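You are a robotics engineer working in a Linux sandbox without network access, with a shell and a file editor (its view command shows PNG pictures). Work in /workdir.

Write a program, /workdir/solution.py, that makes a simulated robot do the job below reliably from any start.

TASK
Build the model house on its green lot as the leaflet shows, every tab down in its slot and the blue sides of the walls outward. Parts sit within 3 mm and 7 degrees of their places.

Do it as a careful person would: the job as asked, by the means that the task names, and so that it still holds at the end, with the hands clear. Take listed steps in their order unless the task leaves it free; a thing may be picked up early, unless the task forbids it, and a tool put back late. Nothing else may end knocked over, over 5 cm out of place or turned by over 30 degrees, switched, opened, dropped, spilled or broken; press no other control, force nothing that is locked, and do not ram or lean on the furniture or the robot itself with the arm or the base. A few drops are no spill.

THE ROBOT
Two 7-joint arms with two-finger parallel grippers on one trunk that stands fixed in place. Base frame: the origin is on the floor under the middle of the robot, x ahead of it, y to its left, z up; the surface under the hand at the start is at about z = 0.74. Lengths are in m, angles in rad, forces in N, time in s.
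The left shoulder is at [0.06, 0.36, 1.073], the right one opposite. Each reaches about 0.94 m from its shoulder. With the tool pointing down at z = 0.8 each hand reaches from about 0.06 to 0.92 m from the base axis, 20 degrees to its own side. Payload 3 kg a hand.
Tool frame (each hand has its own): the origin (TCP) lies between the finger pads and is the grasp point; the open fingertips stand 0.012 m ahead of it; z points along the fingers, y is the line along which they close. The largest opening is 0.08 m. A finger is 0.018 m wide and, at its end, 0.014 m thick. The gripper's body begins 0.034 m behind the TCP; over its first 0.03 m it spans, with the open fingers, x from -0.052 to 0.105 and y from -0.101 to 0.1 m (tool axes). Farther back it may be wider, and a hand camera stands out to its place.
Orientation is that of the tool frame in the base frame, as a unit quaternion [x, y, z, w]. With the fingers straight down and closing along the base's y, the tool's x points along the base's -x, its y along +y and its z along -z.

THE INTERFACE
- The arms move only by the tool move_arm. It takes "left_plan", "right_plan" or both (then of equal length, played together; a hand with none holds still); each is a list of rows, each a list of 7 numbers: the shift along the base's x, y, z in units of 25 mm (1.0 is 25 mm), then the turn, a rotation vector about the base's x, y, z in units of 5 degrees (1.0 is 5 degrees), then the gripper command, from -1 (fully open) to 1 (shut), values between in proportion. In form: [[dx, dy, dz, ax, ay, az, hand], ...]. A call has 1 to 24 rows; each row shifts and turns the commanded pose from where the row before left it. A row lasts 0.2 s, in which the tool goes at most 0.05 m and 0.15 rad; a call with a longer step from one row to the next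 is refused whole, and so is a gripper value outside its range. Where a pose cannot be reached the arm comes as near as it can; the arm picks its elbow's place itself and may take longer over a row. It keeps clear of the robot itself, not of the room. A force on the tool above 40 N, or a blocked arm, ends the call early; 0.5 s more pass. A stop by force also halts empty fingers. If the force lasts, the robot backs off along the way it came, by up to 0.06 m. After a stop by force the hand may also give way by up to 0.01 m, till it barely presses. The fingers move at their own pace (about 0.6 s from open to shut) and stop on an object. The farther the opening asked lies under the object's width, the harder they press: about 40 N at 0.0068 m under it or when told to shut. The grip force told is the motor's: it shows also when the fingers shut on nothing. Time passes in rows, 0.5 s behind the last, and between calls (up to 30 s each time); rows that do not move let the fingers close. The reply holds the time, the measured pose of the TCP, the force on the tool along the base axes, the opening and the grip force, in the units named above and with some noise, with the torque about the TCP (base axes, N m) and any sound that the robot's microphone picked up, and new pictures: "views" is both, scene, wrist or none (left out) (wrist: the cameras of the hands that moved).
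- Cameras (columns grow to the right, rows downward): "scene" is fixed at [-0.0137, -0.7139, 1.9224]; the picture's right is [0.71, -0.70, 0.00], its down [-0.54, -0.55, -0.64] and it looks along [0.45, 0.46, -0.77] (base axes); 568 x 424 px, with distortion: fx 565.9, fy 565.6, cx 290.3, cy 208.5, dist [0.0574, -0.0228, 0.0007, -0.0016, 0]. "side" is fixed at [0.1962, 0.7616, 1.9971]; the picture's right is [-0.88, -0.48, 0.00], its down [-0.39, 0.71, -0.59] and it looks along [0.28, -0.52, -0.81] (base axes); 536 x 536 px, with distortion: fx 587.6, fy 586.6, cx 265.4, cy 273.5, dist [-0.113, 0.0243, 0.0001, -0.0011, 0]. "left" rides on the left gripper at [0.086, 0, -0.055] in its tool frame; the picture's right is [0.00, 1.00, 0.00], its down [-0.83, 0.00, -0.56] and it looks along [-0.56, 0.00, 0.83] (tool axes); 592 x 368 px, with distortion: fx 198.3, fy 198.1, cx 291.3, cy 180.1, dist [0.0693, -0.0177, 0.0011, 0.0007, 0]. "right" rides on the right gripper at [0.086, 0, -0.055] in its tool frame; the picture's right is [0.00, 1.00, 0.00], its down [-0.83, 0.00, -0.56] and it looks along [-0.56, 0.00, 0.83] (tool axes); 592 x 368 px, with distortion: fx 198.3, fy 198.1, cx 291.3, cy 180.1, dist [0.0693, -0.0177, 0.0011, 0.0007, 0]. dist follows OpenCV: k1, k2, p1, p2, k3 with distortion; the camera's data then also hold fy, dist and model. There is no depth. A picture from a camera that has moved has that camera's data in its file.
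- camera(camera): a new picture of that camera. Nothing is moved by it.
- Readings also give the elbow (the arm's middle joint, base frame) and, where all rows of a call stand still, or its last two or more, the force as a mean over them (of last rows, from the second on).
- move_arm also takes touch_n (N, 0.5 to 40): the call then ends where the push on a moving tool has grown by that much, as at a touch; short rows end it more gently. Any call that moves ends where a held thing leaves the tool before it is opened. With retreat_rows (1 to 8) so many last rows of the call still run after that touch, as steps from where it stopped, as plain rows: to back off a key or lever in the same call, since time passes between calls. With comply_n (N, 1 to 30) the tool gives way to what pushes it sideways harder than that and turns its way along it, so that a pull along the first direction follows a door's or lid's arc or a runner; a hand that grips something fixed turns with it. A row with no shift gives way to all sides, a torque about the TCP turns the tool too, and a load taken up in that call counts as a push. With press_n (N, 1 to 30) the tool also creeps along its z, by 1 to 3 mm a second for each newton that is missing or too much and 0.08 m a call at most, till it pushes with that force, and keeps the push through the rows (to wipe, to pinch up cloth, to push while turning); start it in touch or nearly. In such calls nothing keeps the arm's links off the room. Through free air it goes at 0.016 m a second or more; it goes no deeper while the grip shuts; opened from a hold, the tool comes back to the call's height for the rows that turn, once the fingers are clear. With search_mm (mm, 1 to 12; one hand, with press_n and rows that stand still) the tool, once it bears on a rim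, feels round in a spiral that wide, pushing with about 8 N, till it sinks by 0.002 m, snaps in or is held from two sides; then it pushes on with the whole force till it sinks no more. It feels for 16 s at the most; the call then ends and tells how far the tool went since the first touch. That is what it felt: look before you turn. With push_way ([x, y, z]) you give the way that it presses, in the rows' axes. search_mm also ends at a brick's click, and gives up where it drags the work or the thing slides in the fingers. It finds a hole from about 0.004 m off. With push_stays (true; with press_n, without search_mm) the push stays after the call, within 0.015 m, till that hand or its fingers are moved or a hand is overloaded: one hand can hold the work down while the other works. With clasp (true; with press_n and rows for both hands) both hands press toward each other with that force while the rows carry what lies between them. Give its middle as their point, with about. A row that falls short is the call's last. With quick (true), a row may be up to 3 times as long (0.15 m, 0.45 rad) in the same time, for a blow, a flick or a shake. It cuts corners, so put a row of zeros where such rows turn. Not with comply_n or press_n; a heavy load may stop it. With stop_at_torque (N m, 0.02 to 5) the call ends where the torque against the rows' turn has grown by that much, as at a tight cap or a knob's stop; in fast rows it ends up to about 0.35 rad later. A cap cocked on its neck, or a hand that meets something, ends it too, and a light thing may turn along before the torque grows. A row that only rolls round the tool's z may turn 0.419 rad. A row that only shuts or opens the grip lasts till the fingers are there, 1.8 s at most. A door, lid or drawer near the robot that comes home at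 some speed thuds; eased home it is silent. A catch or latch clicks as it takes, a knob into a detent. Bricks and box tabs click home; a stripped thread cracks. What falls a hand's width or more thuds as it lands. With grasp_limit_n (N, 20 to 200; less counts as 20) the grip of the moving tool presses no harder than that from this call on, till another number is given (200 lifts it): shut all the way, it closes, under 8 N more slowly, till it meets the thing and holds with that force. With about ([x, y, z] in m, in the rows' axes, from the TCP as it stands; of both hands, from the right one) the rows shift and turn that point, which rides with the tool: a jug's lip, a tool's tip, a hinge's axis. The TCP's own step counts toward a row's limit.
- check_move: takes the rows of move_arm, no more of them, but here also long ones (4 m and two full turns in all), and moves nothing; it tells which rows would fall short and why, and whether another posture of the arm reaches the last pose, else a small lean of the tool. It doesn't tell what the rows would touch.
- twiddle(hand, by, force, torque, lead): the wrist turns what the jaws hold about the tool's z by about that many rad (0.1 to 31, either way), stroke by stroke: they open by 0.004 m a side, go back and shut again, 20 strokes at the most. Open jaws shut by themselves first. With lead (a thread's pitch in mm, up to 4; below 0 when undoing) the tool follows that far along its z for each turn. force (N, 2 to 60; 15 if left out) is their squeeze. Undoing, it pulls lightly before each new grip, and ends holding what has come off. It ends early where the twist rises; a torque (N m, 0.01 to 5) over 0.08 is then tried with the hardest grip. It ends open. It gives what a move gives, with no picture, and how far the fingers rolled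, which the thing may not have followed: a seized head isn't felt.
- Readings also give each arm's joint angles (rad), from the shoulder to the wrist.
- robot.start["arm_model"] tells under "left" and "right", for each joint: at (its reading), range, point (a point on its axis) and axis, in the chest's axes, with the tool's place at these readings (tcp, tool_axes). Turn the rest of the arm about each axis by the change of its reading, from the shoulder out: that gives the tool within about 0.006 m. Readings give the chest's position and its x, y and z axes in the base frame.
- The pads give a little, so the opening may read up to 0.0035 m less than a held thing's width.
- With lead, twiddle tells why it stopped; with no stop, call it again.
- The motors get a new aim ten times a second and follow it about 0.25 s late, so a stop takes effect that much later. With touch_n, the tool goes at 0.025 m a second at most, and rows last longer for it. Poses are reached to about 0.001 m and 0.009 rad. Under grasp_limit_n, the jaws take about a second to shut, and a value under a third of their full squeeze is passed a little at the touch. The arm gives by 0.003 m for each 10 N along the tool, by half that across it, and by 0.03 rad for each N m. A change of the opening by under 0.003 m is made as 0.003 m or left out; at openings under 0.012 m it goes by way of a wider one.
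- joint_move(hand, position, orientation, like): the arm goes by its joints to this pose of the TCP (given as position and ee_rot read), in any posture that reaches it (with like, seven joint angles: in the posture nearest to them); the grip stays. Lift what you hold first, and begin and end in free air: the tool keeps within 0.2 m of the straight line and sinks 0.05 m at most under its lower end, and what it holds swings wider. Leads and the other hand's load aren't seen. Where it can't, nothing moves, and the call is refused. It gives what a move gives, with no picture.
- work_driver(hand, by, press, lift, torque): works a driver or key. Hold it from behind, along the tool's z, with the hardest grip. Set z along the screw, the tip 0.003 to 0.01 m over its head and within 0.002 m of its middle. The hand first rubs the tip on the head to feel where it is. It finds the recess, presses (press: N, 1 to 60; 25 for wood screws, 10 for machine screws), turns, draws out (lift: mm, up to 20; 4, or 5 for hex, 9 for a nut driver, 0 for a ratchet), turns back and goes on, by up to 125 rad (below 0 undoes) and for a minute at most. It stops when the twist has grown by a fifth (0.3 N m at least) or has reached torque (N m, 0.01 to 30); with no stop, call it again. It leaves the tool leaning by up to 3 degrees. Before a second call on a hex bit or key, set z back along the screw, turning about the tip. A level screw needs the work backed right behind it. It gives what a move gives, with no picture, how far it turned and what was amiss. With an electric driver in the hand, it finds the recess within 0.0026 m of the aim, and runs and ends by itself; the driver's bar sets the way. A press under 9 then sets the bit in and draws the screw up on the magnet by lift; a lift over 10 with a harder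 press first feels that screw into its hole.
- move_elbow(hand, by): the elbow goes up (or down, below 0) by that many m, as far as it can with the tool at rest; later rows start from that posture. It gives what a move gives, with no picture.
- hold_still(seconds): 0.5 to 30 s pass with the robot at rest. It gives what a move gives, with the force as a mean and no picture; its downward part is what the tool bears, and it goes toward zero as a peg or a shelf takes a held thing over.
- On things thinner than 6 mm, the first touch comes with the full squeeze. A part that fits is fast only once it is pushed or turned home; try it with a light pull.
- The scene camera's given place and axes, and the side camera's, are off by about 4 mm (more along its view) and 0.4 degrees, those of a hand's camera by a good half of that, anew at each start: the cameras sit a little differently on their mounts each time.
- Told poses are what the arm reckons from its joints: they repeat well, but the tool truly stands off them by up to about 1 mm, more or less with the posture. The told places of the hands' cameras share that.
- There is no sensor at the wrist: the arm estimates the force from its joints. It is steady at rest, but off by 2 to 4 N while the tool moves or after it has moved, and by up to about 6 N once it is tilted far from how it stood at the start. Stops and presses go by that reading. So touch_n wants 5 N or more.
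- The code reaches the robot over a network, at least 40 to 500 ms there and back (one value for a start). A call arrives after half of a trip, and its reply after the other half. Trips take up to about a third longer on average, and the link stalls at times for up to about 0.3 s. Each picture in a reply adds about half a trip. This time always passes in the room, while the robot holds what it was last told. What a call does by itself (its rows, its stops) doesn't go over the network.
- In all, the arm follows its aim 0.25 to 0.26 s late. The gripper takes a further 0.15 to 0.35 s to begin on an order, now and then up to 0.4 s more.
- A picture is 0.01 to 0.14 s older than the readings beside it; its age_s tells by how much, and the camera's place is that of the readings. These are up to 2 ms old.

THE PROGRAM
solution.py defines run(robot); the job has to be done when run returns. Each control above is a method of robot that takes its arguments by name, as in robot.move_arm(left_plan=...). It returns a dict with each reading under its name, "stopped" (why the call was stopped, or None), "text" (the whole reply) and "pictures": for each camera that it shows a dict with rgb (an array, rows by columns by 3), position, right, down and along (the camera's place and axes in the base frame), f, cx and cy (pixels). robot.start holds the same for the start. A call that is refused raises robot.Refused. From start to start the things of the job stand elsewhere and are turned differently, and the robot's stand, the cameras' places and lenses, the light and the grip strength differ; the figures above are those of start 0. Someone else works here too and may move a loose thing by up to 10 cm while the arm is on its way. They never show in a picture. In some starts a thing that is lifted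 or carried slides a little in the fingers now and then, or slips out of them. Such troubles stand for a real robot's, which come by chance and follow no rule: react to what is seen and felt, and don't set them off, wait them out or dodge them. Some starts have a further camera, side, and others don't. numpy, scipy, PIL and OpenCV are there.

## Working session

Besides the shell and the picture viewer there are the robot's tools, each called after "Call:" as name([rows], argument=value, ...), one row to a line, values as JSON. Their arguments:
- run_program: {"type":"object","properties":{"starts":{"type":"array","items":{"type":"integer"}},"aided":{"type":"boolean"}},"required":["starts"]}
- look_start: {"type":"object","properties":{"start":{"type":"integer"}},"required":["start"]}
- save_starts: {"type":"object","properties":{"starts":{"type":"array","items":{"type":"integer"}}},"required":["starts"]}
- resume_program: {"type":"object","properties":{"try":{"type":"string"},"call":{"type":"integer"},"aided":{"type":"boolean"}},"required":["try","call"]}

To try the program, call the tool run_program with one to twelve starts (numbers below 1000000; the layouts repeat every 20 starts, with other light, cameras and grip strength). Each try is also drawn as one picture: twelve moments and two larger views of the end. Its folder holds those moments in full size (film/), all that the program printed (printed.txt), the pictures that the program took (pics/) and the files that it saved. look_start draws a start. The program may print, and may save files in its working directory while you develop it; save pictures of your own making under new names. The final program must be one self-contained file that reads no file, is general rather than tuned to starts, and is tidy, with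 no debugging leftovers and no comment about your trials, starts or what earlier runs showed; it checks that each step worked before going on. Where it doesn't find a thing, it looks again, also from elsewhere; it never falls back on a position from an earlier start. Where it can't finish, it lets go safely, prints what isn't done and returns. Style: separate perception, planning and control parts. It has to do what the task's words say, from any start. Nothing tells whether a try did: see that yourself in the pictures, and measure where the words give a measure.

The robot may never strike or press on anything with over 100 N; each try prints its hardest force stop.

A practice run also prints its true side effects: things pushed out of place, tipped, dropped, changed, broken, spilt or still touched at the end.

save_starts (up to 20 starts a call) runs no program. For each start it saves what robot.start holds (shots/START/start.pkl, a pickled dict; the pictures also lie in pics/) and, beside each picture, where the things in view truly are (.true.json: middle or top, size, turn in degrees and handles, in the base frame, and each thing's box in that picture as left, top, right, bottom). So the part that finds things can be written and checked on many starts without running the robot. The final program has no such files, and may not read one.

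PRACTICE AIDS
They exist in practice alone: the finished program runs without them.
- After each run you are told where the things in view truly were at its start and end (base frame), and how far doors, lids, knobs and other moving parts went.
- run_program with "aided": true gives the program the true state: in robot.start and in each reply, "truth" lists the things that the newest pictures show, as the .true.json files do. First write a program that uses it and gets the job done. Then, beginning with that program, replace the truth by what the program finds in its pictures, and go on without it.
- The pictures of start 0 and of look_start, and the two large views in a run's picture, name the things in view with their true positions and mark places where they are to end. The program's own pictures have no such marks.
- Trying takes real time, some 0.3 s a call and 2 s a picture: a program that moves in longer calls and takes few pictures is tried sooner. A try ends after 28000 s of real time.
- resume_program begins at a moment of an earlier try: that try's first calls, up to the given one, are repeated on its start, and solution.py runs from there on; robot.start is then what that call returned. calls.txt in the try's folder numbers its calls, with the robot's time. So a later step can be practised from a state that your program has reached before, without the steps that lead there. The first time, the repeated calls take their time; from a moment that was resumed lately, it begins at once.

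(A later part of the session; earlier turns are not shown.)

Call:
run_program(starts=[116,117,104,100,101,102,103,105,106,107])

```text
start 116: the program ran to its end; ended at 1475 s after 587 calls; force stops 0; side effects: none; picture: runs/016_start116/film.png
truly, at the start (base frame, m): model lot middle [0.713, 0.06, 0.751], turned -179.0 degrees; notched hall wall middle [0.619, 0.237, 0.778], turned 21.0 degrees; cross wall middle [0.607, 0.269, 0.778], turned 21.0 degrees; cross wall middle [0.595, 0.301, 0.778], turned 21.0 degrees; window wall middle [0.582, 0.332, 0.779], turned 21.0 degrees; door wall middle [0.57, 0.364, 0.779], turned 21.0 degrees; gable wall middle [0.558, 0.396, 0.793], turned 21.0 degrees; gable wall middle [0.545, 0.427, 0.793], turned 21.0 degrees; picket fence middle [0.533, 0.459, 0.764], turned 21.0 degrees; model chimney middle [0.615, -0.21, 0.804], turned -90.0 degrees; model porch middle [0.49, -0.261, 0.766], turned 16.0 degrees; model cypress middle [0.55, -0.182, 0.753], turned 113.0 degrees; model cypress middle [0.653, -0.54, 0.753], turned 136.0 degrees; model cherry tree middle [0.573, -0.551, 0.774], turned -70.0 degrees; model yard sign middle [0.755, -0.313, 0.768], turned 65.0 degrees; model roof middle [0.769, -0.145, 0.764], turned -178.0 degrees
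truly, at the end (base frame, m): model lot middle [0.713, 0.06, 0.751], turned -179.0 degrees; notched hall wall middle [0.724, 0.031, 0.783], turned -179.0 degrees; cross wall middle [0.756, 0.031, 0.783], turned 91.0 degrees; cross wall middle [0.691, 0.03, 0.783], turned -89.0 degrees; window wall middle [0.725, -0.021, 0.785], turned 1.0 degrees; door wall middle [0.722, 0.083, 0.785], turned -179.0 degrees; gable wall middle [0.811, 0.033, 0.798], turned 91.0 degrees; gable wall middle [0.636, 0.029, 0.798], turned -89.0 degrees; picket fence middle [0.681, 0.15, 0.769], turned 1.0 degrees; model chimney middle [0.623, 0.029, 0.809], turned -179.0 degrees; model porch middle [0.757, 0.099, 0.78], turned 1.0 degrees; model cypress middle [0.841, 0.041, 0.801], turned -80.0 degrees; model cypress middle [0.842, -0.007, 0.801], turned -78.0 degrees; model cherry tree middle [0.592, 0.118, 0.787], turned 100.0 degrees; model yard sign middle [0.822, 0.135, 0.781], turned -179.0 degrees; model roof middle [0.724, 0.031, 0.836], turned -179.0 degrees
setback: the hall wall slipped out of the fingers
setback: the cherry tree slipped out of the fingers
setback: the cypress is not seen to be seated
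setback: the sign has to be taken anew
the house is built
calls 587 sim 1474 cpu 133

start 117: the program ran to its end; ended at 1352 s after 597 calls; force stops 0; side effects: none; picture: runs/016_start117/film.png
truly, at the start (base frame, m): model lot middle [0.679, 0.013, 0.751], turned 174.0 degrees; notched hall wall middle [0.769, 0.234, 0.778], turned -6.0 degrees; cross wall middle [0.773, 0.268, 0.778], turned -6.0 degrees; cross wall middle [0.777, 0.302, 0.778], turned -6.0 degrees; window wall middle [0.781, 0.336, 0.779], turned -6.0 degrees; door wall middle [0.784, 0.369, 0.779], turned -6.0 degrees; gable wall middle [0.788, 0.403, 0.793], turned -6.0 degrees; gable wall middle [0.792, 0.437, 0.793], turned -6.0 degrees; picket fence middle [0.796, 0.471, 0.764], turned -6.0 degrees; model chimney middle [0.665, -0.21, 0.804], turned -90.0 degrees; model porch middle [0.568, -0.167, 0.766], turned -30.0 degrees; model cypress middle [0.608, -0.532, 0.753], turned 95.0 degrees; model cypress middle [0.566, -0.359, 0.753], turned 115.0 degrees; model cherry tree middle [0.7, -0.585, 0.774], turned 158.0 degrees; model yard sign middle [0.781, -0.408, 0.768], turned -58.0 degrees; model roof middle [0.847, -0.258, 0.764], turned -78.0 degrees
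truly, at the end (base frame, m): model lot middle [0.679, 0.013, 0.751], turned 174.0 degrees; notched hall wall middle [0.687, -0.017, 0.783], turned -6.0 degrees; cross wall middle [0.718, -0.021, 0.783], turned -96.0 degrees; cross wall middle [0.655, -0.014, 0.783], turned -95.0 degrees; window wall middle [0.681, -0.069, 0.785], turned -6.0 degrees; door wall middle [0.692, 0.034, 0.785], turned 175.0 degrees; gable wall middle [0.774, -0.026, 0.799], turned 84.0 degrees; gable wall middle [0.599, -0.009, 0.799], turned -96.0 degrees; picket fence middle [0.658, 0.106, 0.769], turned -6.0 degrees; model chimney middle [0.586, -0.007, 0.809], turned 174.0 degrees; model porch middle [0.728, 0.047, 0.78], turned 174.0 degrees; model cypress middle [0.8, -0.069, 0.801], turned -84.0 degrees; model cypress middle [0.804, -0.021, 0.801], turned -85.0 degrees; model cherry tree middle [0.566, 0.085, 0.787], turned -79.0 degrees; model yard sign middle [0.797, 0.074, 0.781], turned 174.0 degrees; model roof middle [0.685, -0.017, 0.836], turned 174.0 degrees
setback: the cypress does not go in as it is held
the house is built
calls 597 sim 1352 cpu 139

start 104: the program ran to its end; ended at 1782 s after 717 calls; force stops 0; side effects: none; picture: runs/016_start104/film.png
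truly, at the start (base frame, m): model lot middle [0.622, 0.037, 0.751], turned -176.0 degrees; notched hall wall middle [0.547, 0.268, 0.778], turned 8.0 degrees; cross wall middle [0.542, 0.302, 0.778], turned 8.0 degrees; cross wall middle [0.537, 0.335, 0.778], turned 8.0 degrees; window wall middle [0.533, 0.369, 0.779], turned 8.0 degrees; door wall middle [0.528, 0.403, 0.779], turned 8.0 degrees; gable wall middle [0.523, 0.436, 0.793], turned 8.0 degrees; gable wall middle [0.518, 0.47, 0.793], turned 8.0 degrees; picket fence middle [0.513, 0.503, 0.764], turned 8.0 degrees; model chimney middle [0.574, -0.145, 0.804], turned -89.0 degrees; model porch middle [0.757, -0.113, 0.766], turned 163.0 degrees; model cypress middle [0.617, -0.508, 0.753], turned 136.0 degrees; model cypress middle [0.479, -0.253, 0.753], turned 75.0 degrees; model cherry tree middle [0.397, -0.487, 0.774], turned 61.0 degrees; model yard sign middle [0.402, -0.372, 0.768], turned 39.0 degrees; model roof middle [0.778, -0.3, 0.764], turned 76.0 degrees
truly, at the end (base frame, m): model lot middle [0.622, 0.037, 0.751], turned -176.0 degrees; notched hall wall middle [0.635, 0.008, 0.783], turned 4.0 degrees; cross wall middle [0.666, 0.011, 0.783], turned -86.0 degrees; cross wall middle [0.602, 0.006, 0.783], turned -86.0 degrees; window wall middle [0.638, -0.043, 0.785], turned 4.0 degrees; door wall middle [0.631, 0.06, 0.785], turned -176.0 degrees; gable wall middle [0.721, 0.014, 0.798], turned 94.0 degrees; gable wall middle [0.548, 0.002, 0.798], turned -86.0 degrees; picket fence middle [0.586, 0.125, 0.769], turned 4.0 degrees; model chimney middle [0.534, 0.001, 0.809], turned -175.0 degrees; model porch middle [0.665, 0.079, 0.78], turned -176.0 degrees; model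 cypress middle [0.755, -0.023, 0.801], turned -66.0 degrees; model cypress middle [0.751, 0.024, 0.801], turned -33.0 degrees; model cherry tree middle [0.499, 0.089, 0.787], turned -174.0 degrees; model yard sign middle [0.728, 0.117, 0.781], turned -176.0 degrees; model roof middle [0.634, 0.008, 0.836], turned -176.0 degrees
setback: the gable slipped out of the fingers
setback: the fingers did not close on the gable
setback: the gable slipped out of the fingers
setback: the gable does not go in as it is held
setback: the chimney slipped out of the fingers
setback: the fence is not seen to be seated
the house is built
calls 717 sim 1781 cpu 168

start 100: the program ran to its end; ended at 1184 s after 549 calls; force stops 0; side effects: none; picture: runs/016_start100/film.png
truly, at the start (base frame, m): model lot middle [0.566, 0.073, 0.751], turned 12.0 degrees; notched hall wall middle [0.737, 0.303, 0.778], turned 21.0 degrees; cross wall middle [0.724, 0.335, 0.778], turned 21.0 degrees; cross wall middle [0.712, 0.366, 0.778], turned 21.0 degrees; window wall middle [0.7, 0.398, 0.779], turned 21.0 degrees; door wall middle [0.687, 0.43, 0.779], turned 21.0 degrees; gable wall middle [0.675, 0.461, 0.793], turned 21.0 degrees; gable wall middle [0.663, 0.493, 0.793], turned 21.0 degrees; picket fence middle [0.65, 0.525, 0.764], turned 21.0 degrees; model chimney middle [0.565, -0.16, 0.804], turned -90.0 degrees; model porch middle [0.75, -0.354, 0.766], turned 148.0 degrees; model cypress middle [0.515, -0.456, 0.753], turned -166.0 degrees; model cypress middle [0.651, -0.486, 0.753], turned 153.0 degrees; model cherry tree middle [0.412, -0.135, 0.774], turned -26.0 degrees; model yard sign middle [0.711, -0.412, 0.768], turned 180.0 degrees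; model roof middle [0.731, -0.217, 0.764], turned 6.0 degrees
truly, at the end (base frame, m): model lot middle [0.566, 0.073, 0.751], turned 12.0 degrees; notched hall wall middle [0.55, 0.101, 0.783], turned 12.0 degrees; cross wall middle [0.519, 0.094, 0.783], turned -78.0 degrees; cross wall middle [0.581, 0.107, 0.783], turned -78.0 degrees; window wall middle [0.54, 0.152, 0.785], turned -168.0 degrees; door wall middle [0.56, 0.05, 0.785], turned 12.0 degrees; gable wall middle [0.464, 0.083, 0.799], turned -78.0 degrees; gable wall middle [0.636, 0.118, 0.799], turned 102.0 degrees; picket fence middle [0.613, -0.009, 0.769], turned -168.0 degrees; model chimney middle [0.649, 0.121, 0.809], turned -168.0 degrees; model porch middle [0.529, 0.027, 0.78], turned -168.0 degrees; model cypress middle [0.436, 0.069, 0.801], turned 109.0 degrees; model cypress middle [0.426, 0.116, 0.801], turned 127.0 degrees; model cherry tree middle [0.695, 0.039, 0.787], turned 36.0 degrees; model yard sign middle [0.472, -0.019, 0.781], turned 12.0 degrees; model roof middle [0.55, 0.101, 0.836], turned 12.0 degrees
setback: the cross wall slipped out of the fingers
setback: there was no room to take the cross wall
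the house is built
calls 549 sim 1184 cpu 122

start 101: the program ran to its end; ended at 1134 s after 541 calls; force stops 0; side effects: none; picture: runs/016_start101/film.png
truly, at the start (base frame, m): model lot middle [0.676, 0.004, 0.751], turned -81.0 degrees; notched hall wall middle [0.612, 0.215, 0.778], turned -6.0 degrees; cross wall middle [0.615, 0.249, 0.778], turned -6.0 degrees; cross wall middle [0.619, 0.283, 0.778], turned -6.0 degrees; window wall middle [0.622, 0.316, 0.779], turned -6.0 degrees; door wall middle [0.626, 0.35, 0.779], turned -6.0 degrees; gable wall middle [0.629, 0.384, 0.793], turned -6.0 degrees; gable wall middle [0.633, 0.418, 0.793], turned -6.0 degrees; picket fence middle [0.636, 0.452, 0.764], turned -6.0 degrees; model chimney middle [0.588, -0.212, 0.804], turned -94.0 degrees; model porch middle [0.792, -0.51, 0.766], turned -103.0 degrees; model cypress middle [0.468, -0.096, 0.753], turned -25.0 degrees; model cypress middle [0.654, -0.282, 0.753], turned 121.0 degrees; model cherry tree middle [0.471, -0.261, 0.774], turned -151.0 degrees; model yard sign middle [0.49, -0.453, 0.768], turned -26.0 degrees; model roof middle [0.765, -0.298, 0.764], turned -106.0 degrees
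truly, at the end (base frame, m): model lot middle [0.676, 0.004, 0.751], turned -81.0 degrees; notched hall wall middle [0.704, 0.019, 0.783], turned -81.0 degrees; cross wall middle [0.699, 0.05, 0.783], turned 9.0 degrees; cross wall middle [0.71, -0.013, 0.783], turned -171.0 degrees; window wall middle [0.756, 0.028, 0.785], turned 99.0 degrees; door wall middle [0.653, 0.011, 0.785], turned -81.0 degrees; gable wall middle [0.69, 0.105, 0.798], turned -171.0 degrees; gable wall middle [0.718, -0.067, 0.798], turned 9.0 degrees; picket fence middle [0.592, -0.04, 0.769], turned -81.0 degrees; model chimney middle [0.721, -0.08, 0.809], turned -81.0 degrees; model porch middle [0.631, 0.042, 0.78], turned -81.0 degrees; model cypress middle [0.677, 0.134, 0.801], turned 5.0 degrees; model cypress middle [0.725, 0.142, 0.801], turned 175.0 degrees; model cherry tree middle [0.637, -0.124, 0.787], turned -164.0 degrees; model yard sign middle [0.587, 0.102, 0.781], turned -80.0 degrees; model roof middle [0.704, 0.019, 0.836], turned -81.0 degrees
setback: the door wall or the lot has shifted
setback: the roof is not seen where it was
the house is built
calls 541 sim 1134 cpu 126

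start 102: the program ran to its end; ended at 1158 s after 504 calls; force stops 0; side effects: none; picture: runs/016_start102/film.png
truly, at the start (base frame, m): model lot middle [0.674, 0.111, 0.751], turned 162.0 degrees; notched hall wall middle [0.687, 0.354, 0.778], turned -8.0 degrees; cross wall middle [0.692, 0.388, 0.778], turned -8.0 degrees; cross wall middle [0.696, 0.421, 0.778], turned -8.0 degrees; window wall middle [0.701, 0.455, 0.779], turned -8.0 degrees; door wall middle [0.706, 0.489, 0.779], turned -8.0 degrees; gable wall middle [0.711, 0.522, 0.793], turned -8.0 degrees; gable wall middle [0.715, 0.556, 0.793], turned -8.0 degrees; picket fence middle [0.72, 0.59, 0.764], turned -8.0 degrees; model chimney middle [0.615, -0.11, 0.804], turned -90.0 degrees; model porch middle [0.538, -0.411, 0.766], turned 90.0 degrees; model cypress middle [0.693, -0.156, 0.756], turned -93.0 degrees; model cypress middle [0.545, -0.308, 0.754], turned -112.0 degrees; model cherry tree middle [0.517, -0.18, 0.774], turned 148.0 degrees; model yard sign middle [0.726, -0.385, 0.768], turned 56.0 degrees; model roof middle [0.775, -0.214, 0.764], turned -86.0 degrees
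truly, at the end (base frame, m): model lot middle [0.674, 0.111, 0.751], turned 162.0 degrees; notched hall wall middle [0.675, 0.079, 0.783], turned -18.0 degrees; cross wall middle [0.705, 0.069, 0.783], turned -108.0 degrees; cross wall middle [0.644, 0.089, 0.783], turned -108.0 degrees; window wall middle [0.659, 0.03, 0.785], turned -18.0 degrees; door wall middle [0.691, 0.128, 0.785], turned 162.0 degrees; gable wall middle [0.758, 0.052, 0.798], turned 72.0 degrees; gable wall middle [0.592, 0.106, 0.798], turned -108.0 degrees; picket fence middle [0.72, 0.59, 0.764], turned -8.0 degrees; model chimney middle [0.579, 0.11, 0.809], turned -17.0 degrees; model porch middle [0.729, 0.133, 0.78], turned 162.0 degrees; model cypress middle [0.195, 0.084, 0.059], turned -141.0 degrees; model cypress middle [0.545, -0.308, 0.754], turned -112.0 degrees; model cherry tree middle [0.579, 0.204, 0.787], turned 157.0 degrees; model yard sign middle [0.726, -0.385, 0.768], turned 56.0 degrees; model roof middle [0.675, 0.079, 0.836], turned 162.0 degrees
setback: the porch has to be taken anew
setback: the fingers did not close on the cypress
setback: there was no room to take the cypress
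setback: there was no room to take the cypress
setback: there was no room to take the cypress
setback: there was no room to take the cypress
setback: there was no room to take the cypress
setback: there was no room to take the cypress
setback: there was no room to take the cypress
setback: there was no room to take the cypress
setback: there was no room to take the cypress
setback: there was no room to take the cypress
setback: there was no room to take the cypress
setback: there was no room to take the cypress
setback: there was no room to take the cypress
setback: there was no room to take the cypress
setback: there was no room to take the cypress
stopped: there was no room to take the cypress
not done: cypress, cypress, sign, fence
calls 504 sim 1158 cpu 242

start 103: the program ran to its end; ended at 1287 s after 547 calls; force stops 0; side effects: none; picture: runs/016_start103/film.png
truly, at the start (base frame, m): model lot middle [0.558, 0.047, 0.751], turned 152.0 degrees; notched hall wall middle [0.72, 0.277, 0.778], turned 18.0 degrees; cross wall middle [0.709, 0.309, 0.778], turned 18.0 degrees; cross wall middle [0.699, 0.341, 0.778], turned 18.0 degrees; window wall middle [0.688, 0.373, 0.779], turned 18.0 degrees; door wall middle [0.677, 0.406, 0.779], turned 18.0 degrees; gable wall middle [0.667, 0.438, 0.793], turned 18.0 degrees; gable wall middle [0.656, 0.47, 0.793], turned 18.0 degrees; picket fence middle [0.646, 0.503, 0.764], turned 18.0 degrees; model chimney middle [0.665, -0.16, 0.804], turned -90.0 degrees; model porch middle [0.79, -0.086, 0.766], turned -15.0 degrees; model cypress middle [0.605, -0.343, 0.753], turned 28.0 degrees; model cypress middle [0.585, -0.278, 0.753], turned -100.0 degrees; model cherry tree middle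 [0.549, -0.165, 0.774], turned 122.0 degrees; model yard sign middle [0.789, -0.14, 0.768], turned 111.0 degrees; model roof middle [0.837, -0.311, 0.764], turned 88.0 degrees
truly, at the end (base frame, m): model lot middle [0.558, 0.046, 0.751], turned 152.0 degrees; notched hall wall middle [0.553, 0.015, 0.783], turned -29.0 degrees; cross wall middle [0.581, 0.0, 0.783], turned -118.0 degrees; cross wall middle [0.525, 0.031, 0.783], turned -118.0 degrees; window wall middle [0.528, -0.03, 0.785], turned -28.0 degrees; door wall middle [0.577, 0.061, 0.785], turned 152.0 degrees; gable wall middle [0.629, -0.026, 0.798], turned 62.0 degrees; gable wall middle [0.476, 0.056, 0.798], turned -118.0 degrees; picket fence middle [0.574, 0.14, 0.769], turned -28.0 degrees; model chimney middle [0.464, 0.063, 0.809], turned 152.0 degrees; model porch middle [0.616, 0.059, 0.78], turned -28.0 degrees; model cypress middle [0.638, -0.076, 0.801], turned -97.0 degrees; model cypress middle [0.66, -0.033, 0.801], turned -76.0 degrees; model cherry tree middle [0.481, 0.156, 0.787], turned 145.0 degrees; model yard sign middle [0.69, 0.057, 0.781], turned 151.0 degrees; model roof middle [0.553, 0.015, 0.836], turned 152.0 degrees
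setback: the gable slipped out of the fingers
setback: the cypress has shifted in the fingers
the house is built
calls 547 sim 1287 cpu 134

start 105: the program ran to its end; ended at 1412 s after 614 calls; force stops 0; side effects: none; picture: runs/016_start105/film.png
truly, at the start (base frame, m): model lot middle [0.683, 0.022, 0.751], turned 169.0 degrees; notched hall wall middle [0.771, 0.275, 0.778], turned 3.0 degrees; cross wall middle [0.769, 0.308, 0.778], turned 3.0 degrees; cross wall middle [0.767, 0.342, 0.778], turned 3.0 degrees; window wall middle [0.766, 0.376, 0.779], turned 3.0 degrees; door wall middle [0.764, 0.41, 0.779], turned 3.0 degrees; gable wall middle [0.762, 0.444, 0.793], turned 3.0 degrees; gable wall middle [0.76, 0.478, 0.793], turned 3.0 degrees; picket fence middle [0.759, 0.512, 0.764], turned 3.0 degrees; model chimney middle [0.639, -0.156, 0.804], turned -86.0 degrees; model porch middle [0.572, -0.348, 0.766], turned -27.0 degrees; model cypress middle [0.585, -0.431, 0.754], turned -70.0 degrees; model cypress middle [0.598, -0.284, 0.753], turned -12.0 degrees; model cherry tree middle [0.825, -0.455, 0.774], turned 72.0 degrees; model yard sign middle [0.662, -0.5, 0.768], turned 58.0 degrees; model roof middle [0.852, -0.28, 0.764], turned -161.0 degrees
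truly, at the end (base frame, m): model lot middle [0.683, 0.022, 0.751], turned 169.0 degrees; notched hall wall middle [0.687, -0.01, 0.783], turned -11.0 degrees; cross wall middle [0.718, -0.016, 0.783], turned -101.0 degrees; cross wall middle [0.656, -0.004, 0.783], turned -101.0 degrees; window wall middle [0.677, -0.061, 0.785], turned -11.0 degrees; door wall middle [0.697, 0.041, 0.785], turned 169.0 degrees; gable wall middle [0.772, -0.027, 0.798], turned 79.0 degrees; gable wall middle [0.602, 0.007, 0.798], turned -101.0 degrees; picket fence middle [0.671, 0.116, 0.769], turned -11.0 degrees; model chimney middle [0.588, 0.01, 0.809], turned 169.0 degrees; model porch middle [0.735, 0.05, 0.78], turned -11.0 degrees; model cypress middle [0.804, -0.025, 0.801], turned 111.0 degrees; model cypress middle [0.795, -0.072, 0.801], turned -110.0 degrees; model cherry tree middle [0.577, 0.104, 0.787], turned -87.0 degrees; model yard sign middle [0.806, 0.07, 0.781], turned 169.0 degrees; model roof middle [0.687, -0.01, 0.836], turned 169.0 degrees
setback: the cross wall or the lot has shifted
setback: the roof slipped out of the fingers
setback: the cherry tree slipped out of the fingers
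setback: there was no room to take the cypress
setback: the fingers did not close on the cypress
setback: the sign has to be taken anew
setback: the sign or the lot has shifted
the house is built
calls 614 sim 1411 cpu 161

start 106: the program ran to its end; ended at 1083 s after 505 calls; force stops 0; side effects: none; picture: runs/016_start106/film.png
truly, at the start (base frame, m): model lot middle [0.69, -0.1, 0.751], turned -90.0 degrees; notched hall wall middle [0.641, 0.108, 0.778], turned -11.0 degrees; cross wall middle [0.648, 0.141, 0.778], turned -11.0 degrees; cross wall middle [0.654, 0.174, 0.778], turned -11.0 degrees; window wall middle [0.661, 0.208, 0.779], turned -11.0 degrees; door wall middle [0.667, 0.241, 0.779], turned -11.0 degrees; gable wall middle [0.674, 0.274, 0.793], turned -11.0 degrees; gable wall middle [0.681, 0.308, 0.793], turned -11.0 degrees; picket fence middle [0.687, 0.341, 0.764], turned -11.0 degrees; model chimney middle [0.615, -0.31, 0.804], turned -90.0 degrees; model porch middle [0.489, -0.487, 0.766], turned 144.0 degrees; model cypress middle [0.849, -0.196, 0.753], turned 63.0 degrees; model cypress middle [0.549, -0.324, 0.753], turned -1.0 degrees; model cherry tree middle [0.514, -0.607, 0.774], turned -94.0 degrees; model yard sign middle [0.654, -0.45, 0.768], turned 90.0 degrees; model roof middle [0.78, -0.433, 0.764], turned -110.0 degrees
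truly, at the end (base frame, m): model lot middle [0.69, -0.1, 0.751], turned -90.0 degrees; notched hall wall middle [0.72, -0.09, 0.783], turned -90.0 degrees; cross wall middle [0.72, -0.058, 0.783], turned 180.0 degrees; cross wall middle [0.72, -0.123, 0.783], turned 180.0 degrees; window wall middle [0.772, -0.09, 0.785], turned 90.0 degrees; door wall middle [0.668, -0.09, 0.785], turned -90.0 degrees; gable wall middle [0.72, -0.003, 0.798], turned 180.0 degrees; gable wall middle [0.72, -0.177, 0.798], turned 0.0 degrees; picket fence middle [0.6, -0.13, 0.769], turned -90.0 degrees; model chimney middle [0.72, -0.191, 0.809], turned -90.0 degrees; model porch middle [0.652, -0.055, 0.78], turned 90.0 degrees; model cypress middle [0.712, 0.028, 0.801], turned 176.0 degrees; model cypress middle [0.76, 0.027, 0.801], turned -123.0 degrees; model cherry tree middle [0.63, -0.22, 0.787], turned -72.0 degrees; model yard sign middle [0.618, 0.011, 0.781], turned -90.0 degrees; model roof middle [0.72, -0.091, 0.836], turned -90.0 degrees
setback: the roof is not seen where it was
the house is built
calls 505 sim 1083 cpu 126

start 107: the program ran to its end; ended at 1206 s after 537 calls; force stops 0; side effects: none; picture: runs/016_start107/film.png
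truly, at the start (base frame, m): model lot middle [0.624, 0.122, 0.751], turned -177.0 degrees; notched hall wall middle [0.605, 0.317, 0.778], turned -18.0 degrees; cross wall middle [0.616, 0.349, 0.778], turned -18.0 degrees; cross wall middle [0.626, 0.381, 0.778], turned -18.0 degrees; window wall middle [0.637, 0.414, 0.779], turned -18.0 degrees; door wall middle [0.647, 0.446, 0.779], turned -18.0 degrees; gable wall middle [0.658, 0.478, 0.793], turned -18.0 degrees; gable wall middle [0.668, 0.511, 0.793], turned -18.0 degrees; picket fence middle [0.679, 0.543, 0.764], turned -18.0 degrees; model chimney middle [0.615, -0.11, 0.804], turned -90.0 degrees; model porch middle [0.585, -0.047, 0.766], turned 82.0 degrees; model cypress middle [0.736, -0.376, 0.753], turned -127.0 degrees; model cypress middle [0.676, -0.061, 0.753], turned 157.0 degrees; model cherry tree middle [0.65, -0.492, 0.774], turned 55.0 degrees; model yard sign middle [0.515, -0.203, 0.768], turned -157.0 degrees; model roof middle [0.757, -0.215, 0.764], turned -112.0 degrees
truly, at the end (base frame, m): model lot middle [0.624, 0.122, 0.751], turned -177.0 degrees; notched hall wall middle [0.635, 0.092, 0.783], turned 3.0 degrees; cross wall middle [0.667, 0.094, 0.783], turned -87.0 degrees; cross wall middle [0.603, 0.091, 0.783], turned -87.0 degrees; window wall middle [0.638, 0.041, 0.785], turned 3.0 degrees; door wall middle [0.633, 0.144, 0.785], turned -177.0 degrees; gable wall middle [0.722, 0.097, 0.798], turned 93.0 degrees; gable wall middle [0.548, 0.088, 0.798], turned -87.0 degrees; picket fence middle [0.589, 0.21, 0.769], turned 3.0 degrees; model chimney middle [0.535, 0.088, 0.809], turned 3.0 degrees; model porch middle [0.667, 0.162, 0.78], turned 3.0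 degrees; model cypress middle [0.753, 0.106, 0.801], turned 30.0 degrees; model cypress middle [0.755, 0.058, 0.801], turned -121.0 degrees; model cherry tree middle [0.501, 0.176, 0.787], turned 43.0 degrees; model yard sign middle [0.732, 0.199, 0.781], turned -176.0 degrees; model roof middle [0.636, 0.092, 0.836], turned -177.0 degrees
setback: the fence is not seen to be seated
the house is built
calls 537 sim 1206 cpu 128
```

```bash
cd /workdir && cat dev/lg.sh; grep -n "install cypress" runs/016_start102/log.txt | head -3; awk '/install cypress/{f=1} f' runs/016_start102/log.txt | cut -c1-190 | head -70
```

```text
#!/bin/bash
# lg.sh RUN part until : compact log of one step
awk -v a="$2" -v b="$3" '$0~("install " a){p=1} p&&$0~b{exit} p' /workdir/runs/$1/log.txt | sed 's/ slack .*//; s/^ *\([0-9]*\) *[0-9]* *[0-9]*/\1/; s/ lot c[0-9.]* e[0-9.]* n[0-9]* ok dlot \[[^]]*\] \[[^]]*\]//' | grep -v "feel.* - left\|raise_elbow\|recover \|  locate \|  lower " | cut -c1-150
307: 399   836   82 install cypress
319: 413   867   84 install cypress
333: 444   931  108 install cypress
 399   836   82 install cypress
 399   836   82  locate cypress
 404   846   83   search cypress v2 c2.6 e0.92 n3381 ok at [376. -96. 752.] z[100.  -0.  -0.] 
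 404   846   84  pick right tilt45 g[ 0.   7.6 77.6] o30
 404   846   84  pick_up cypress
 408   856   84   confirm True c2.7 e0.93 n3228 ok [-0.2  0.1  0.1] [-0.   0.1  0.1] 
 409   860   84   feel right - left [-0.5 -0.6  0.1] [ 0.1 -0.1 -0.1] F[-0.6  2.3  0.7] w30.4
 410   862   84   feel right - left [-0.2  0.3 -0. ] [ 0.1 -0.1 -0.1] F[-1.8  1.1  0.3] w30.4
 411   863   84    SOUND heard: thud
 411   863   84 SAY setback: the fingers did not close on the cypress
 411   863   84 recover Setback('the fingers did not close on the cypress')
 412   865   84  SOUND heard: thud, thud
 413   867   84 install cypress
 413   867   84  locate cypress
 419   881   86   search cypress v2 c-0.4 e0.46 n470 BAD at [556.  19. 783.] z[-87. -19.  45.] 
 421   887   89   search cypress v3 c-3.0 e0.00 n5185 BAD at [376. -96. 752.] z[100.   0.  -0.] 
 425   898   90   search cypress v5 c-1.5 e0.28 n11 BAD at [775.   8. 801.] z[ -0.  -0. 100.] 
 425   898   90   hunt cypress
 425   898   90    sweep_table
 439   916   98    search cypress v8 c1.0 e0.83 n542 ok at [699. 140. 752.] z[-97.  24.   6.] 
 444   931   99    search cypress v2 c1.0 e0.87 n1137 ok at [699. 140. 752.] z[-97.  23.   6.] 
 444   931  100  pick NONE
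 444   931  105  pick NONE
 444   931  108  shove NONE
 444   931  108 SAY setback: there was no room to take the cypress
 444   931  108 recover Setback('there was no room to take the cypress')
 444   931  108 install cypress
 444   931  108  locate cypress
 446   943  108   raise_elbow left 0.08->0.06
 449   947  109   search cypress v2 c1.1 e0.74 n1303 ok at [699. 140. 752.] z[-97.  23.   6.] 
 449   947  110  pick NONE
 449   947  115  pick NONE
 449   947  117  shove NONE
 449   947  117 SAY setback: there was no room to take the cypress
 449   947  117 recover Setback('there was no room to take the cypress')
 449   947  117 install cypress
 449   947  117  locate cypress
 453   961  119   search cypress v2 c1.1 e0.79 n1404 ok at [699. 140. 752.] z[-97.  23.   7.] 
 453   961  120  pick NONE
 453   961  124  pick NONE
 453   961  127  shove NONE
 453   961  127 SAY setback: there was no room to take the cypress
 453   961  127 recover Setback('there was no room to take the cypress')
 453   961  127 install cypress
 453   961  127  locate cypress
 457   976  128   search cypress v2 c1.1 e0.70 n1280 ok at [699. 140. 752.] z[-97.  23.   7.] 
 457   976  129  pick NONE
 457   976  134  pick NONE
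 457   976  137  shove NONE
 457   976  137 SAY setback: there was no room to take the cypress
 457   976  137 recover Setback('there was no room to take the cypress')
 457   976  137 install cypress
 457   976  137  locate cypress
 461   991  138   search cypress v2 c1.0 e0.76 n1473 ok at [699. 140. 752.] z[-97.  24.   6.] 
 461   991  140  pick NONE
 461   991  144  pick NONE
 461   991  147  shove NONE
 461   991  147 SAY setback: there was no room to take the cypress
 461   991  147 recover Setback('there was no room to take the cypress')
 461   991  147 install cypress
 461   991  147  locate cypress
 465  1006  148   search cypress v2 c1.0 e0.70 n1237 ok at [698. 140. 752.] z[-98.  20.   0.] 
 465  1006  149  pick NONE
 465  1006  154  pick NONE
 465  1006  156  shove NONE
 465  1006  156 SAY setback: there was no room to take the cypress
 465  1006  156 recover Setback('there was no room to take the cypress')
 465  1006  156 install cypress
 465  1006  156  locate cypress
 469  1020  157   search cypress v2 c0.9 e0.73 n1388 ok at [697. 140. 752.] z[-99.  17.   0.] 
```

```bash
cd /workdir && cat dev/see.py; cat dev/calls.py
```

```text
"""see.py RUN scale w h name call[,call..]: state after each call, last two views with overlay, centred on the named (or held) part. Caches states."""
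from replay import *
import functools
def states(run,calls):
    f=f'/tmp/{run}.states'; S=pickle.load(open(f,'rb')) if os.path.exists(f) else None
    if S is None:
        m=module(run); S={}; shots=[]
        class F(Fake):
            def __getattr__(s,name):
                g=Fake.__getattr__(s,name)
                def call(**k):
                    b=m._S.builder; W=b.world
                    S[s.n]=dict(poses=[t.pose for t in [W.stand,*W.bases,*W.parts]],table=dict(vars(W.table)),hands=[(h.name,h.eye.mount,h.eye.table_colour,h.part and W.parts.index(h.part),h.grasp,h.part_width,h.tool,h.width) for h in b.rig.hands],placed=len(b.placed))
                    return g(**k)
                return call
        try: m.run(F(run,10**9),open(os.devnull,'w'))
        except Stop: pass
        pickle.dump(S,open(f,'wb'))
    return S
from data import *
def scene(run,n,pics=None):
    """world as believed after call n (just before n+1), with the views of the given calls"""
    S=states(run,0)[n]; w=World(); vars(w.table).update(S['table'])
    for t,p in zip([w.stand,*w.bases,*w.parts],S['poses']): t.pose=p
    eyes={}; w.held=None; w.S=S
    for name,mount,col,part,grasp,pw,tool,width in S['hands']:
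        e=eyes[name]=Eye(); e.mount,e.table_colour=mount,col
        if part is not None: w.held,w.tool,w.hand,w.grasp,w.width=w.parts[part],tool,name,grasp,pw
    V=[]; rd=None
    for i,(name,k,r) in enumerate(records(run)):
        if i==0: w.arms=[Arm(h,r) for h in('left','right')]; A=dict(zip(('left','right'),w.arms))
        if name!='camera': rd=r
        elif i in (pics or (n-1,n)):
            h=k['camera']; o='left' if h=='right' else 'right'; w.truth=r.get('truth')
            V.append(View(eyes[h],r['pictures'][h],fingers(tool_of(rd,h),rd[h+'_gripper_width'])+A[o].shape(tool_of(rd,o),rd[o+'_gripper_width'],np.array(rd[o+'_joint angles'])),w.known(),w.table))
        if i>=n: break
    return w,V
if __name__=='__main__':
    run,sc,W,H,name=sys.argv[1:6]; ims=[]
    for n in sys.argv[6:]:
        pics=list(map(int,n.split(','))); w,V=scene(run,pics[-1],pics if len(pics)>1 else None); p=w.held if name=='held' else w.parts[int(name)]
        ims+=[overlay(v,w.known(w.stand),float(sc),(p.middle,(int(W),int(H)))) for v in V]
    sheet(ims,min(4,len(ims)))
"""calls.py RUN a b : one line per call"""
import pickle,sys,numpy as np
from scipy.spatial.transform import Rotation as R
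np.set_printoptions(precision=2,suppress=True,linewidth=220)
f=open('/workdir/runs/%s/rec.pkl'%sys.argv[1],'rb'); a,b=map(int,sys.argv[2:4]); n=-1
while n<b:
    try: name,k,r=pickle.load(f)
    except EOFError: break
    n+=1
    if n<a: continue
    hs=[h for h in('left','right') if h+'_plan' in k or k.get('hand')==h]
    s=''
    for h in hs:
        p=np.array(k.get(h+'_plan',[[0]*7])); q=R.from_quat(r[h+'_ee_rot']).as_matrix()
        s+=' %s rows%d sum%s -> p%s z%s J%s el%s'%(h,len(p),(p[:,:3].sum(0)*25).round(),(np.array(r[h+'_position'])*1e3).round(),q[:,2],np.array(r[h+'_joint angles']),np.array(r[h+'_elbow']))
    print(n,name,round(r.get('t',0)),s,(r.get('stopped') or '')[:120], (r.get('text') or '')[:300] if len(sys.argv)>4 else '')
```

```bash
cd /workdir && sed 's/ slack .*//' runs/016_start102/log.txt | awk 'NR<30 || (NR>225 && NR<308)' | grep -v "feel.* - left\|raise_elbow" | cut -c1-170
```

```text
   0     0    0 survey
   0     0    0  sweep_table
  12     9    1  find_edges [ 285. -545.] [1100.  745.]
  12     9    2  search lot v8 c2.6 e0.66 n113177 ok at [674. 108. 751.] z[ -0.   0. 100.] 
  12     9    3  calibrate [0.1 0.  3.3] [ 0.1 -0.   0. ] | [-0.4  0.2 -4. ] [ 0.2 -0.1  0.1] table 740.4 
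  12     9    3  search rack v8 c0.9 e0.70 n51203 ok at [701. 471. 748.] z[ -0.   0. 100.] 
  12     9    5  search strip v8 c2.6 e0.87 n32734 ok at [ 614. -236.  748.] z[ -0.   0. 100.] 
  12     9    7  search roof v8 c2.6 e0.71 n27620 ok at [ 774. -215.  765.] z[ -0.   0. 100.] 
  12     9    7  search chimney v8 c1.7 e0.86 n6610 ok at [ 614. -111.  804.] z[ -0.   0. 100.] 
  12     9    8  search porch v8 c2.4 e0.66 n3309 ok at [ 537. -412.  767.] z[ -0.  -0. 100.] 
  12     9   10  search cherry tree v8 c2.6 e0.78 n2326 ok at [ 516. -182.  774.] z[  0.  -0. 100.] 
  12     9   11  search cypress v8 c2.4 e0.75 n3308 ok at [ 693. -157.  756.] z[98. -2. 22.] 
  12     9   12  search cypress v8 c2.5 e0.80 n3504 ok at [ 544. -309.  754.] z[-91.  39. -13.] 
  12     9   14  search sign v8 c1.9 e0.71 n1328 ok at [ 724. -385.  769.] z[ -0.   0. 100.] 
  28    56   15  calibrate [0.7 1.2 3.7] [0.1 0.1 0.2] | [ 1.4  1.  -3.1] [ 0.2 -0.1  0.1] table 739.5 
  28    56   15 install hall wall
  28    56   15  locate hall wall
  34    70   16   search hall wall v2 c2.7 e0.85 n9870 ok at [687. 355. 778.] z[ -0.   0. 100.] 
  34    70   16  pick left tilt7 g[ 0.5  0.  50. ] o15
  34    70   16  pick_up hall wall
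  37    76   16   confirm True c2.9 e0.90 n2639 ok [-0. -0. -0.] [ 0. -0. -0.] 
  40    84   16   take w5.3 F[-1.2  0.1  0.3]
  41    86   16  place left tilt8 k1 c0.1
  41    86   16  insert left
 301   625   59   fit_in_hand c1.9 e0.94 n5862 ok in tool [-0.2  0.1 -0. ] [-0.1  0.1  0. ] 
 301   625   59   fit_with_lot part c1.9 e0.93 n5874 ok lot c2.7 e0.84 n37785 ok dlot [-0.1 -0.   0.2] [-0.  -0.1 -0. ] seat [ 0.4 -0.2 -0.3] [0.1 0.2 0.2]
 305   629   59  fit_with_lot part c1.7 e0.89 n3703 ok lot c2.6 e0.90 n28850 ok dlot [-0.6  0.2  0.4] [-0. -0. -0.] seat [ 0.8 -0.1 -0. ] [ 0.  -0.1  0. ]
 305   629   59 mend
 314   648   61   fit_with_lot part c1.0 e0.90 n7473 ok lot c2.6 e0.95 n79595 ok dlot [ 0.  -0.6 -1.2] [ 0.   0.1 -0. ] seat [ 0.3  0.2 -0. ] [ 0.2  0.  -0.2]
 314   648   61   fit_with_lot part c1.0 e0.92 n5496 ok lot c2.6 e0.95 n79604 ok dlot [ 0.  -0.1 -0.1] [ 0.  0. -0.] seat [-0.   0.3 -0.1] [-0.2  0.1 -0. ]
 314   648   62   fit_with_lot part c0.9 e0.85 n5247 ok lot c2.6 e0.95 n79969 ok dlot [ 0. -0. -0.] [ 0.  0. -0.] seat [ 0.1  0.2 -0. ] [-0.1  0.1 -0. ]
 314   648   62   fit_with_lot part c2.2 e0.96 n8434 ok lot c2.6 e0.95 n80175 ok dlot [ 0. -0.  0.] [-0.  0.  0.] seat [ 0.2  0.1 -0.2] [-0.1 -0.1 -0. ]
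 314   648   63   fit_with_lot part c1.8 e0.94 n10536 ok lot c2.6 e0.95 n80248 ok dlot [0. 0. 0.] [0. 0. 0.] seat [ 0.3  0.  -0.1] [-0.1  0.1  0.1]
 314   648   64   fit_with_lot part c2.0 e0.89 n9032 ok lot c2.6 e0.95 n80219 ok dlot [-0.1 -0.  -0. ] [ 0. -0. -0.] seat [-0.3 -0.4  0.4] [-0.  -0.2  0. ]
 314   648   64   fit_with_lot part c2.2 e0.93 n5791 ok lot c2.6 e0.95 n79959 ok dlot [ 0. -0.  0.] [-0.  0.  0.] seat [-0.1 -0.1  0.3] [0.  0.2 0. ]
 314   648   65   fit_with_lot part c2.2 e0.83 n4145 ok lot c2.6 e0.95 n80065 ok dlot [ 0. -0. -0.] [-0.  0.  0.] seat [-0.2 -0.1 -0.1] [-0.  -0.1 -0.2]
 314   648   65   fit_with_lot part c1.9 e0.93 n5835 ok lot c2.6 e0.95 n80137 ok dlot [0. 0. 0.] [-0.  0.  0.] seat [ 0.1 -0.1 -0.2] [ 0.  -0.   0.1]
 314   648   65  inspect []
 314   648   65 install roof
 314   648   65  locate roof
 321   667   66   absent ['rack']
 321   667   66   search rack v2 c0.6 e0.86 n466 ok at [702. 471. 748.] z[ -0.   0. 100.] 
 321   667   66   search roof v2 c2.8 e0.82 n55558 ok at [ 775. -214.  764.] z[ -1.   0. 100.] 
 321   667   66  set_aside cypress
 321   667   66   locate cypress
 325   673   67    search cypress v2 c2.6 e0.70 n3567 ok at [ 693. -156.  756.] z[97. -2. 23.] 
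 325   673   71   pick right tilt10 g[ 1.   3.6 37.5] o35
 325   673   71   pick_up cypress
 328   681   71    confirm True c2.7 e0.70 n3609 ok [-0.4 -0.1 -0. ] [-0.   0.   0.3] 
 331   688   71    take w24.6 F[-1.   0.8  1.2]
 332   690   71   put_down cypress
 332   690   71    place right tilt11 k0 c1.9
 336   703   71   locate cypress
 342   717   72    search cypress v2 c2.6 e0.90 n3275 ok at [376. -96. 753.] z[100.  -0.   0.] 
 342   717   72  locate roof
 347   726   73   search roof v2 c2.8 e0.83 n55425 ok at [ 775. -214.  764.] z[ -1.   0. 100.] 
 347   726   73  pick right tilt1 g[ 0.  0. 97.] o30
 347   726   73  pick_up roof
 350   730   74   confirm True c2.9 e0.79 n39307 ok [ 0.2 -0.3  0.1] [-0.3 -0.1  0.1] 
 353   737   74   take w13.6 F[-1.9  2.5  0.8]
 354   739   74  place right tilt0 k0 c0.2
 354   739   74  insert right
 357   751   74   post_observer d(tool) [ -13. -273.  196.]
 359   751   75   fit_in_hand c2.9 e0.81 n68538 ok in tool [0.9 1.2 0. ] [-0.5 -0.1 -0.1] 
 359   751   75   fit_with_lot part c2.8 e0.78 n68659 ok lot c2.6 e0.91 n11307 ok dlot [-0.3 -0.8  0.4] [ 0. -0. -0.] seat [ 1.3 -2.8 40.7] [-0.8  0.2  0.3]
 359   751   75   lower right
 365   765   76   fit_in_hand c2.9 e0.80 n67829 ok in tool [-0.6 -0.1 -0.1] [ 0.1 -0.1  0.1] 
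 365   765   76   fit_with_lot part c2.9 e0.80 n67660 ok lot c2.6 e0.95 n19268 ok dlot [ 0.4 -0.2  0.4] [-0.   0.   0.1] seat [-0.2 -0.4  0.3] [-0.  -0.  -0.2]
 369   769   76  fit_with_lot part c2.9 e0.80 n49083 ok lot c2.6 e0.95 n20303 ok dlot [ 0.1  0.  -0. ] [-0.   0.   0.1] seat [ 0.  -0.1  0.1] [ 0.1 -0.1 -0.2]
 369   769   76 install cherry tree
 369   769   76  locate cherry tree
 377   788   77   search cherry tree v2 c2.7 e0.85 n3738 ok at [ 516. -180.  774.] z[ -0.  -0. 100.] 
 377   788   78  pick left tilt7 g[ 0.  0. 38.] o58
 377   788   78  pick_up cherry tree
 381   799   78   confirm True c2.9 e0.82 n3600 ok [0.3 0.3 0. ] [-0.  0.  0.] 
 384   806   78   take w40.7 F[-0.8  0.2 -1.8]
 385   808   78  place left tilt8 k21 c0.2
 385   808   78  insert left
 388   822   79   post_observer d(tool) [213. 119. 144.]
 390   822   80   fit_in_hand c2.6 e0.93 n8349 ok in tool [ 0.5  0.2 -0.3] [-0.3  0.3 -0. ] 
 390   822   80   fit_with_lot part c2.6 e0.93 n8378 ok lot c2.7 e0.83 n21503 ok dlot [ 0.3  1.4 -0.2] [ 0.  -0.1 -0.2] seat [-0.8  2.  22.6] [ 0.2 -0.3  0. ]
 390   822   80   lower left
 395   832   82   fit_in_hand c2.7 e0.96 n8115 ok in tool [0.6 0.  0.1] [-0.1  0.2 -0. ] 
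 395   832   82   fit_with_lot part c2.7 e0.96 n8163 ok lot c2.7 e0.81 n24552 ok dlot [ 0.1 -0.  -0.3] [ 0. -0.  0.] seat [0.7 0.8 1. ] [-0.  -0.3  0. ]
 399   836   82  fit_with_lot part c2.8 e0.95 n4186 ok lot c2.6 e0.80 n23013 ok dlot [-0.2  0.3  0.5] [-0.  0.  0.] seat [-0.3  0.3  0.7] [-0.6  0.1  0. ]
 399   836   82 install cypress
```

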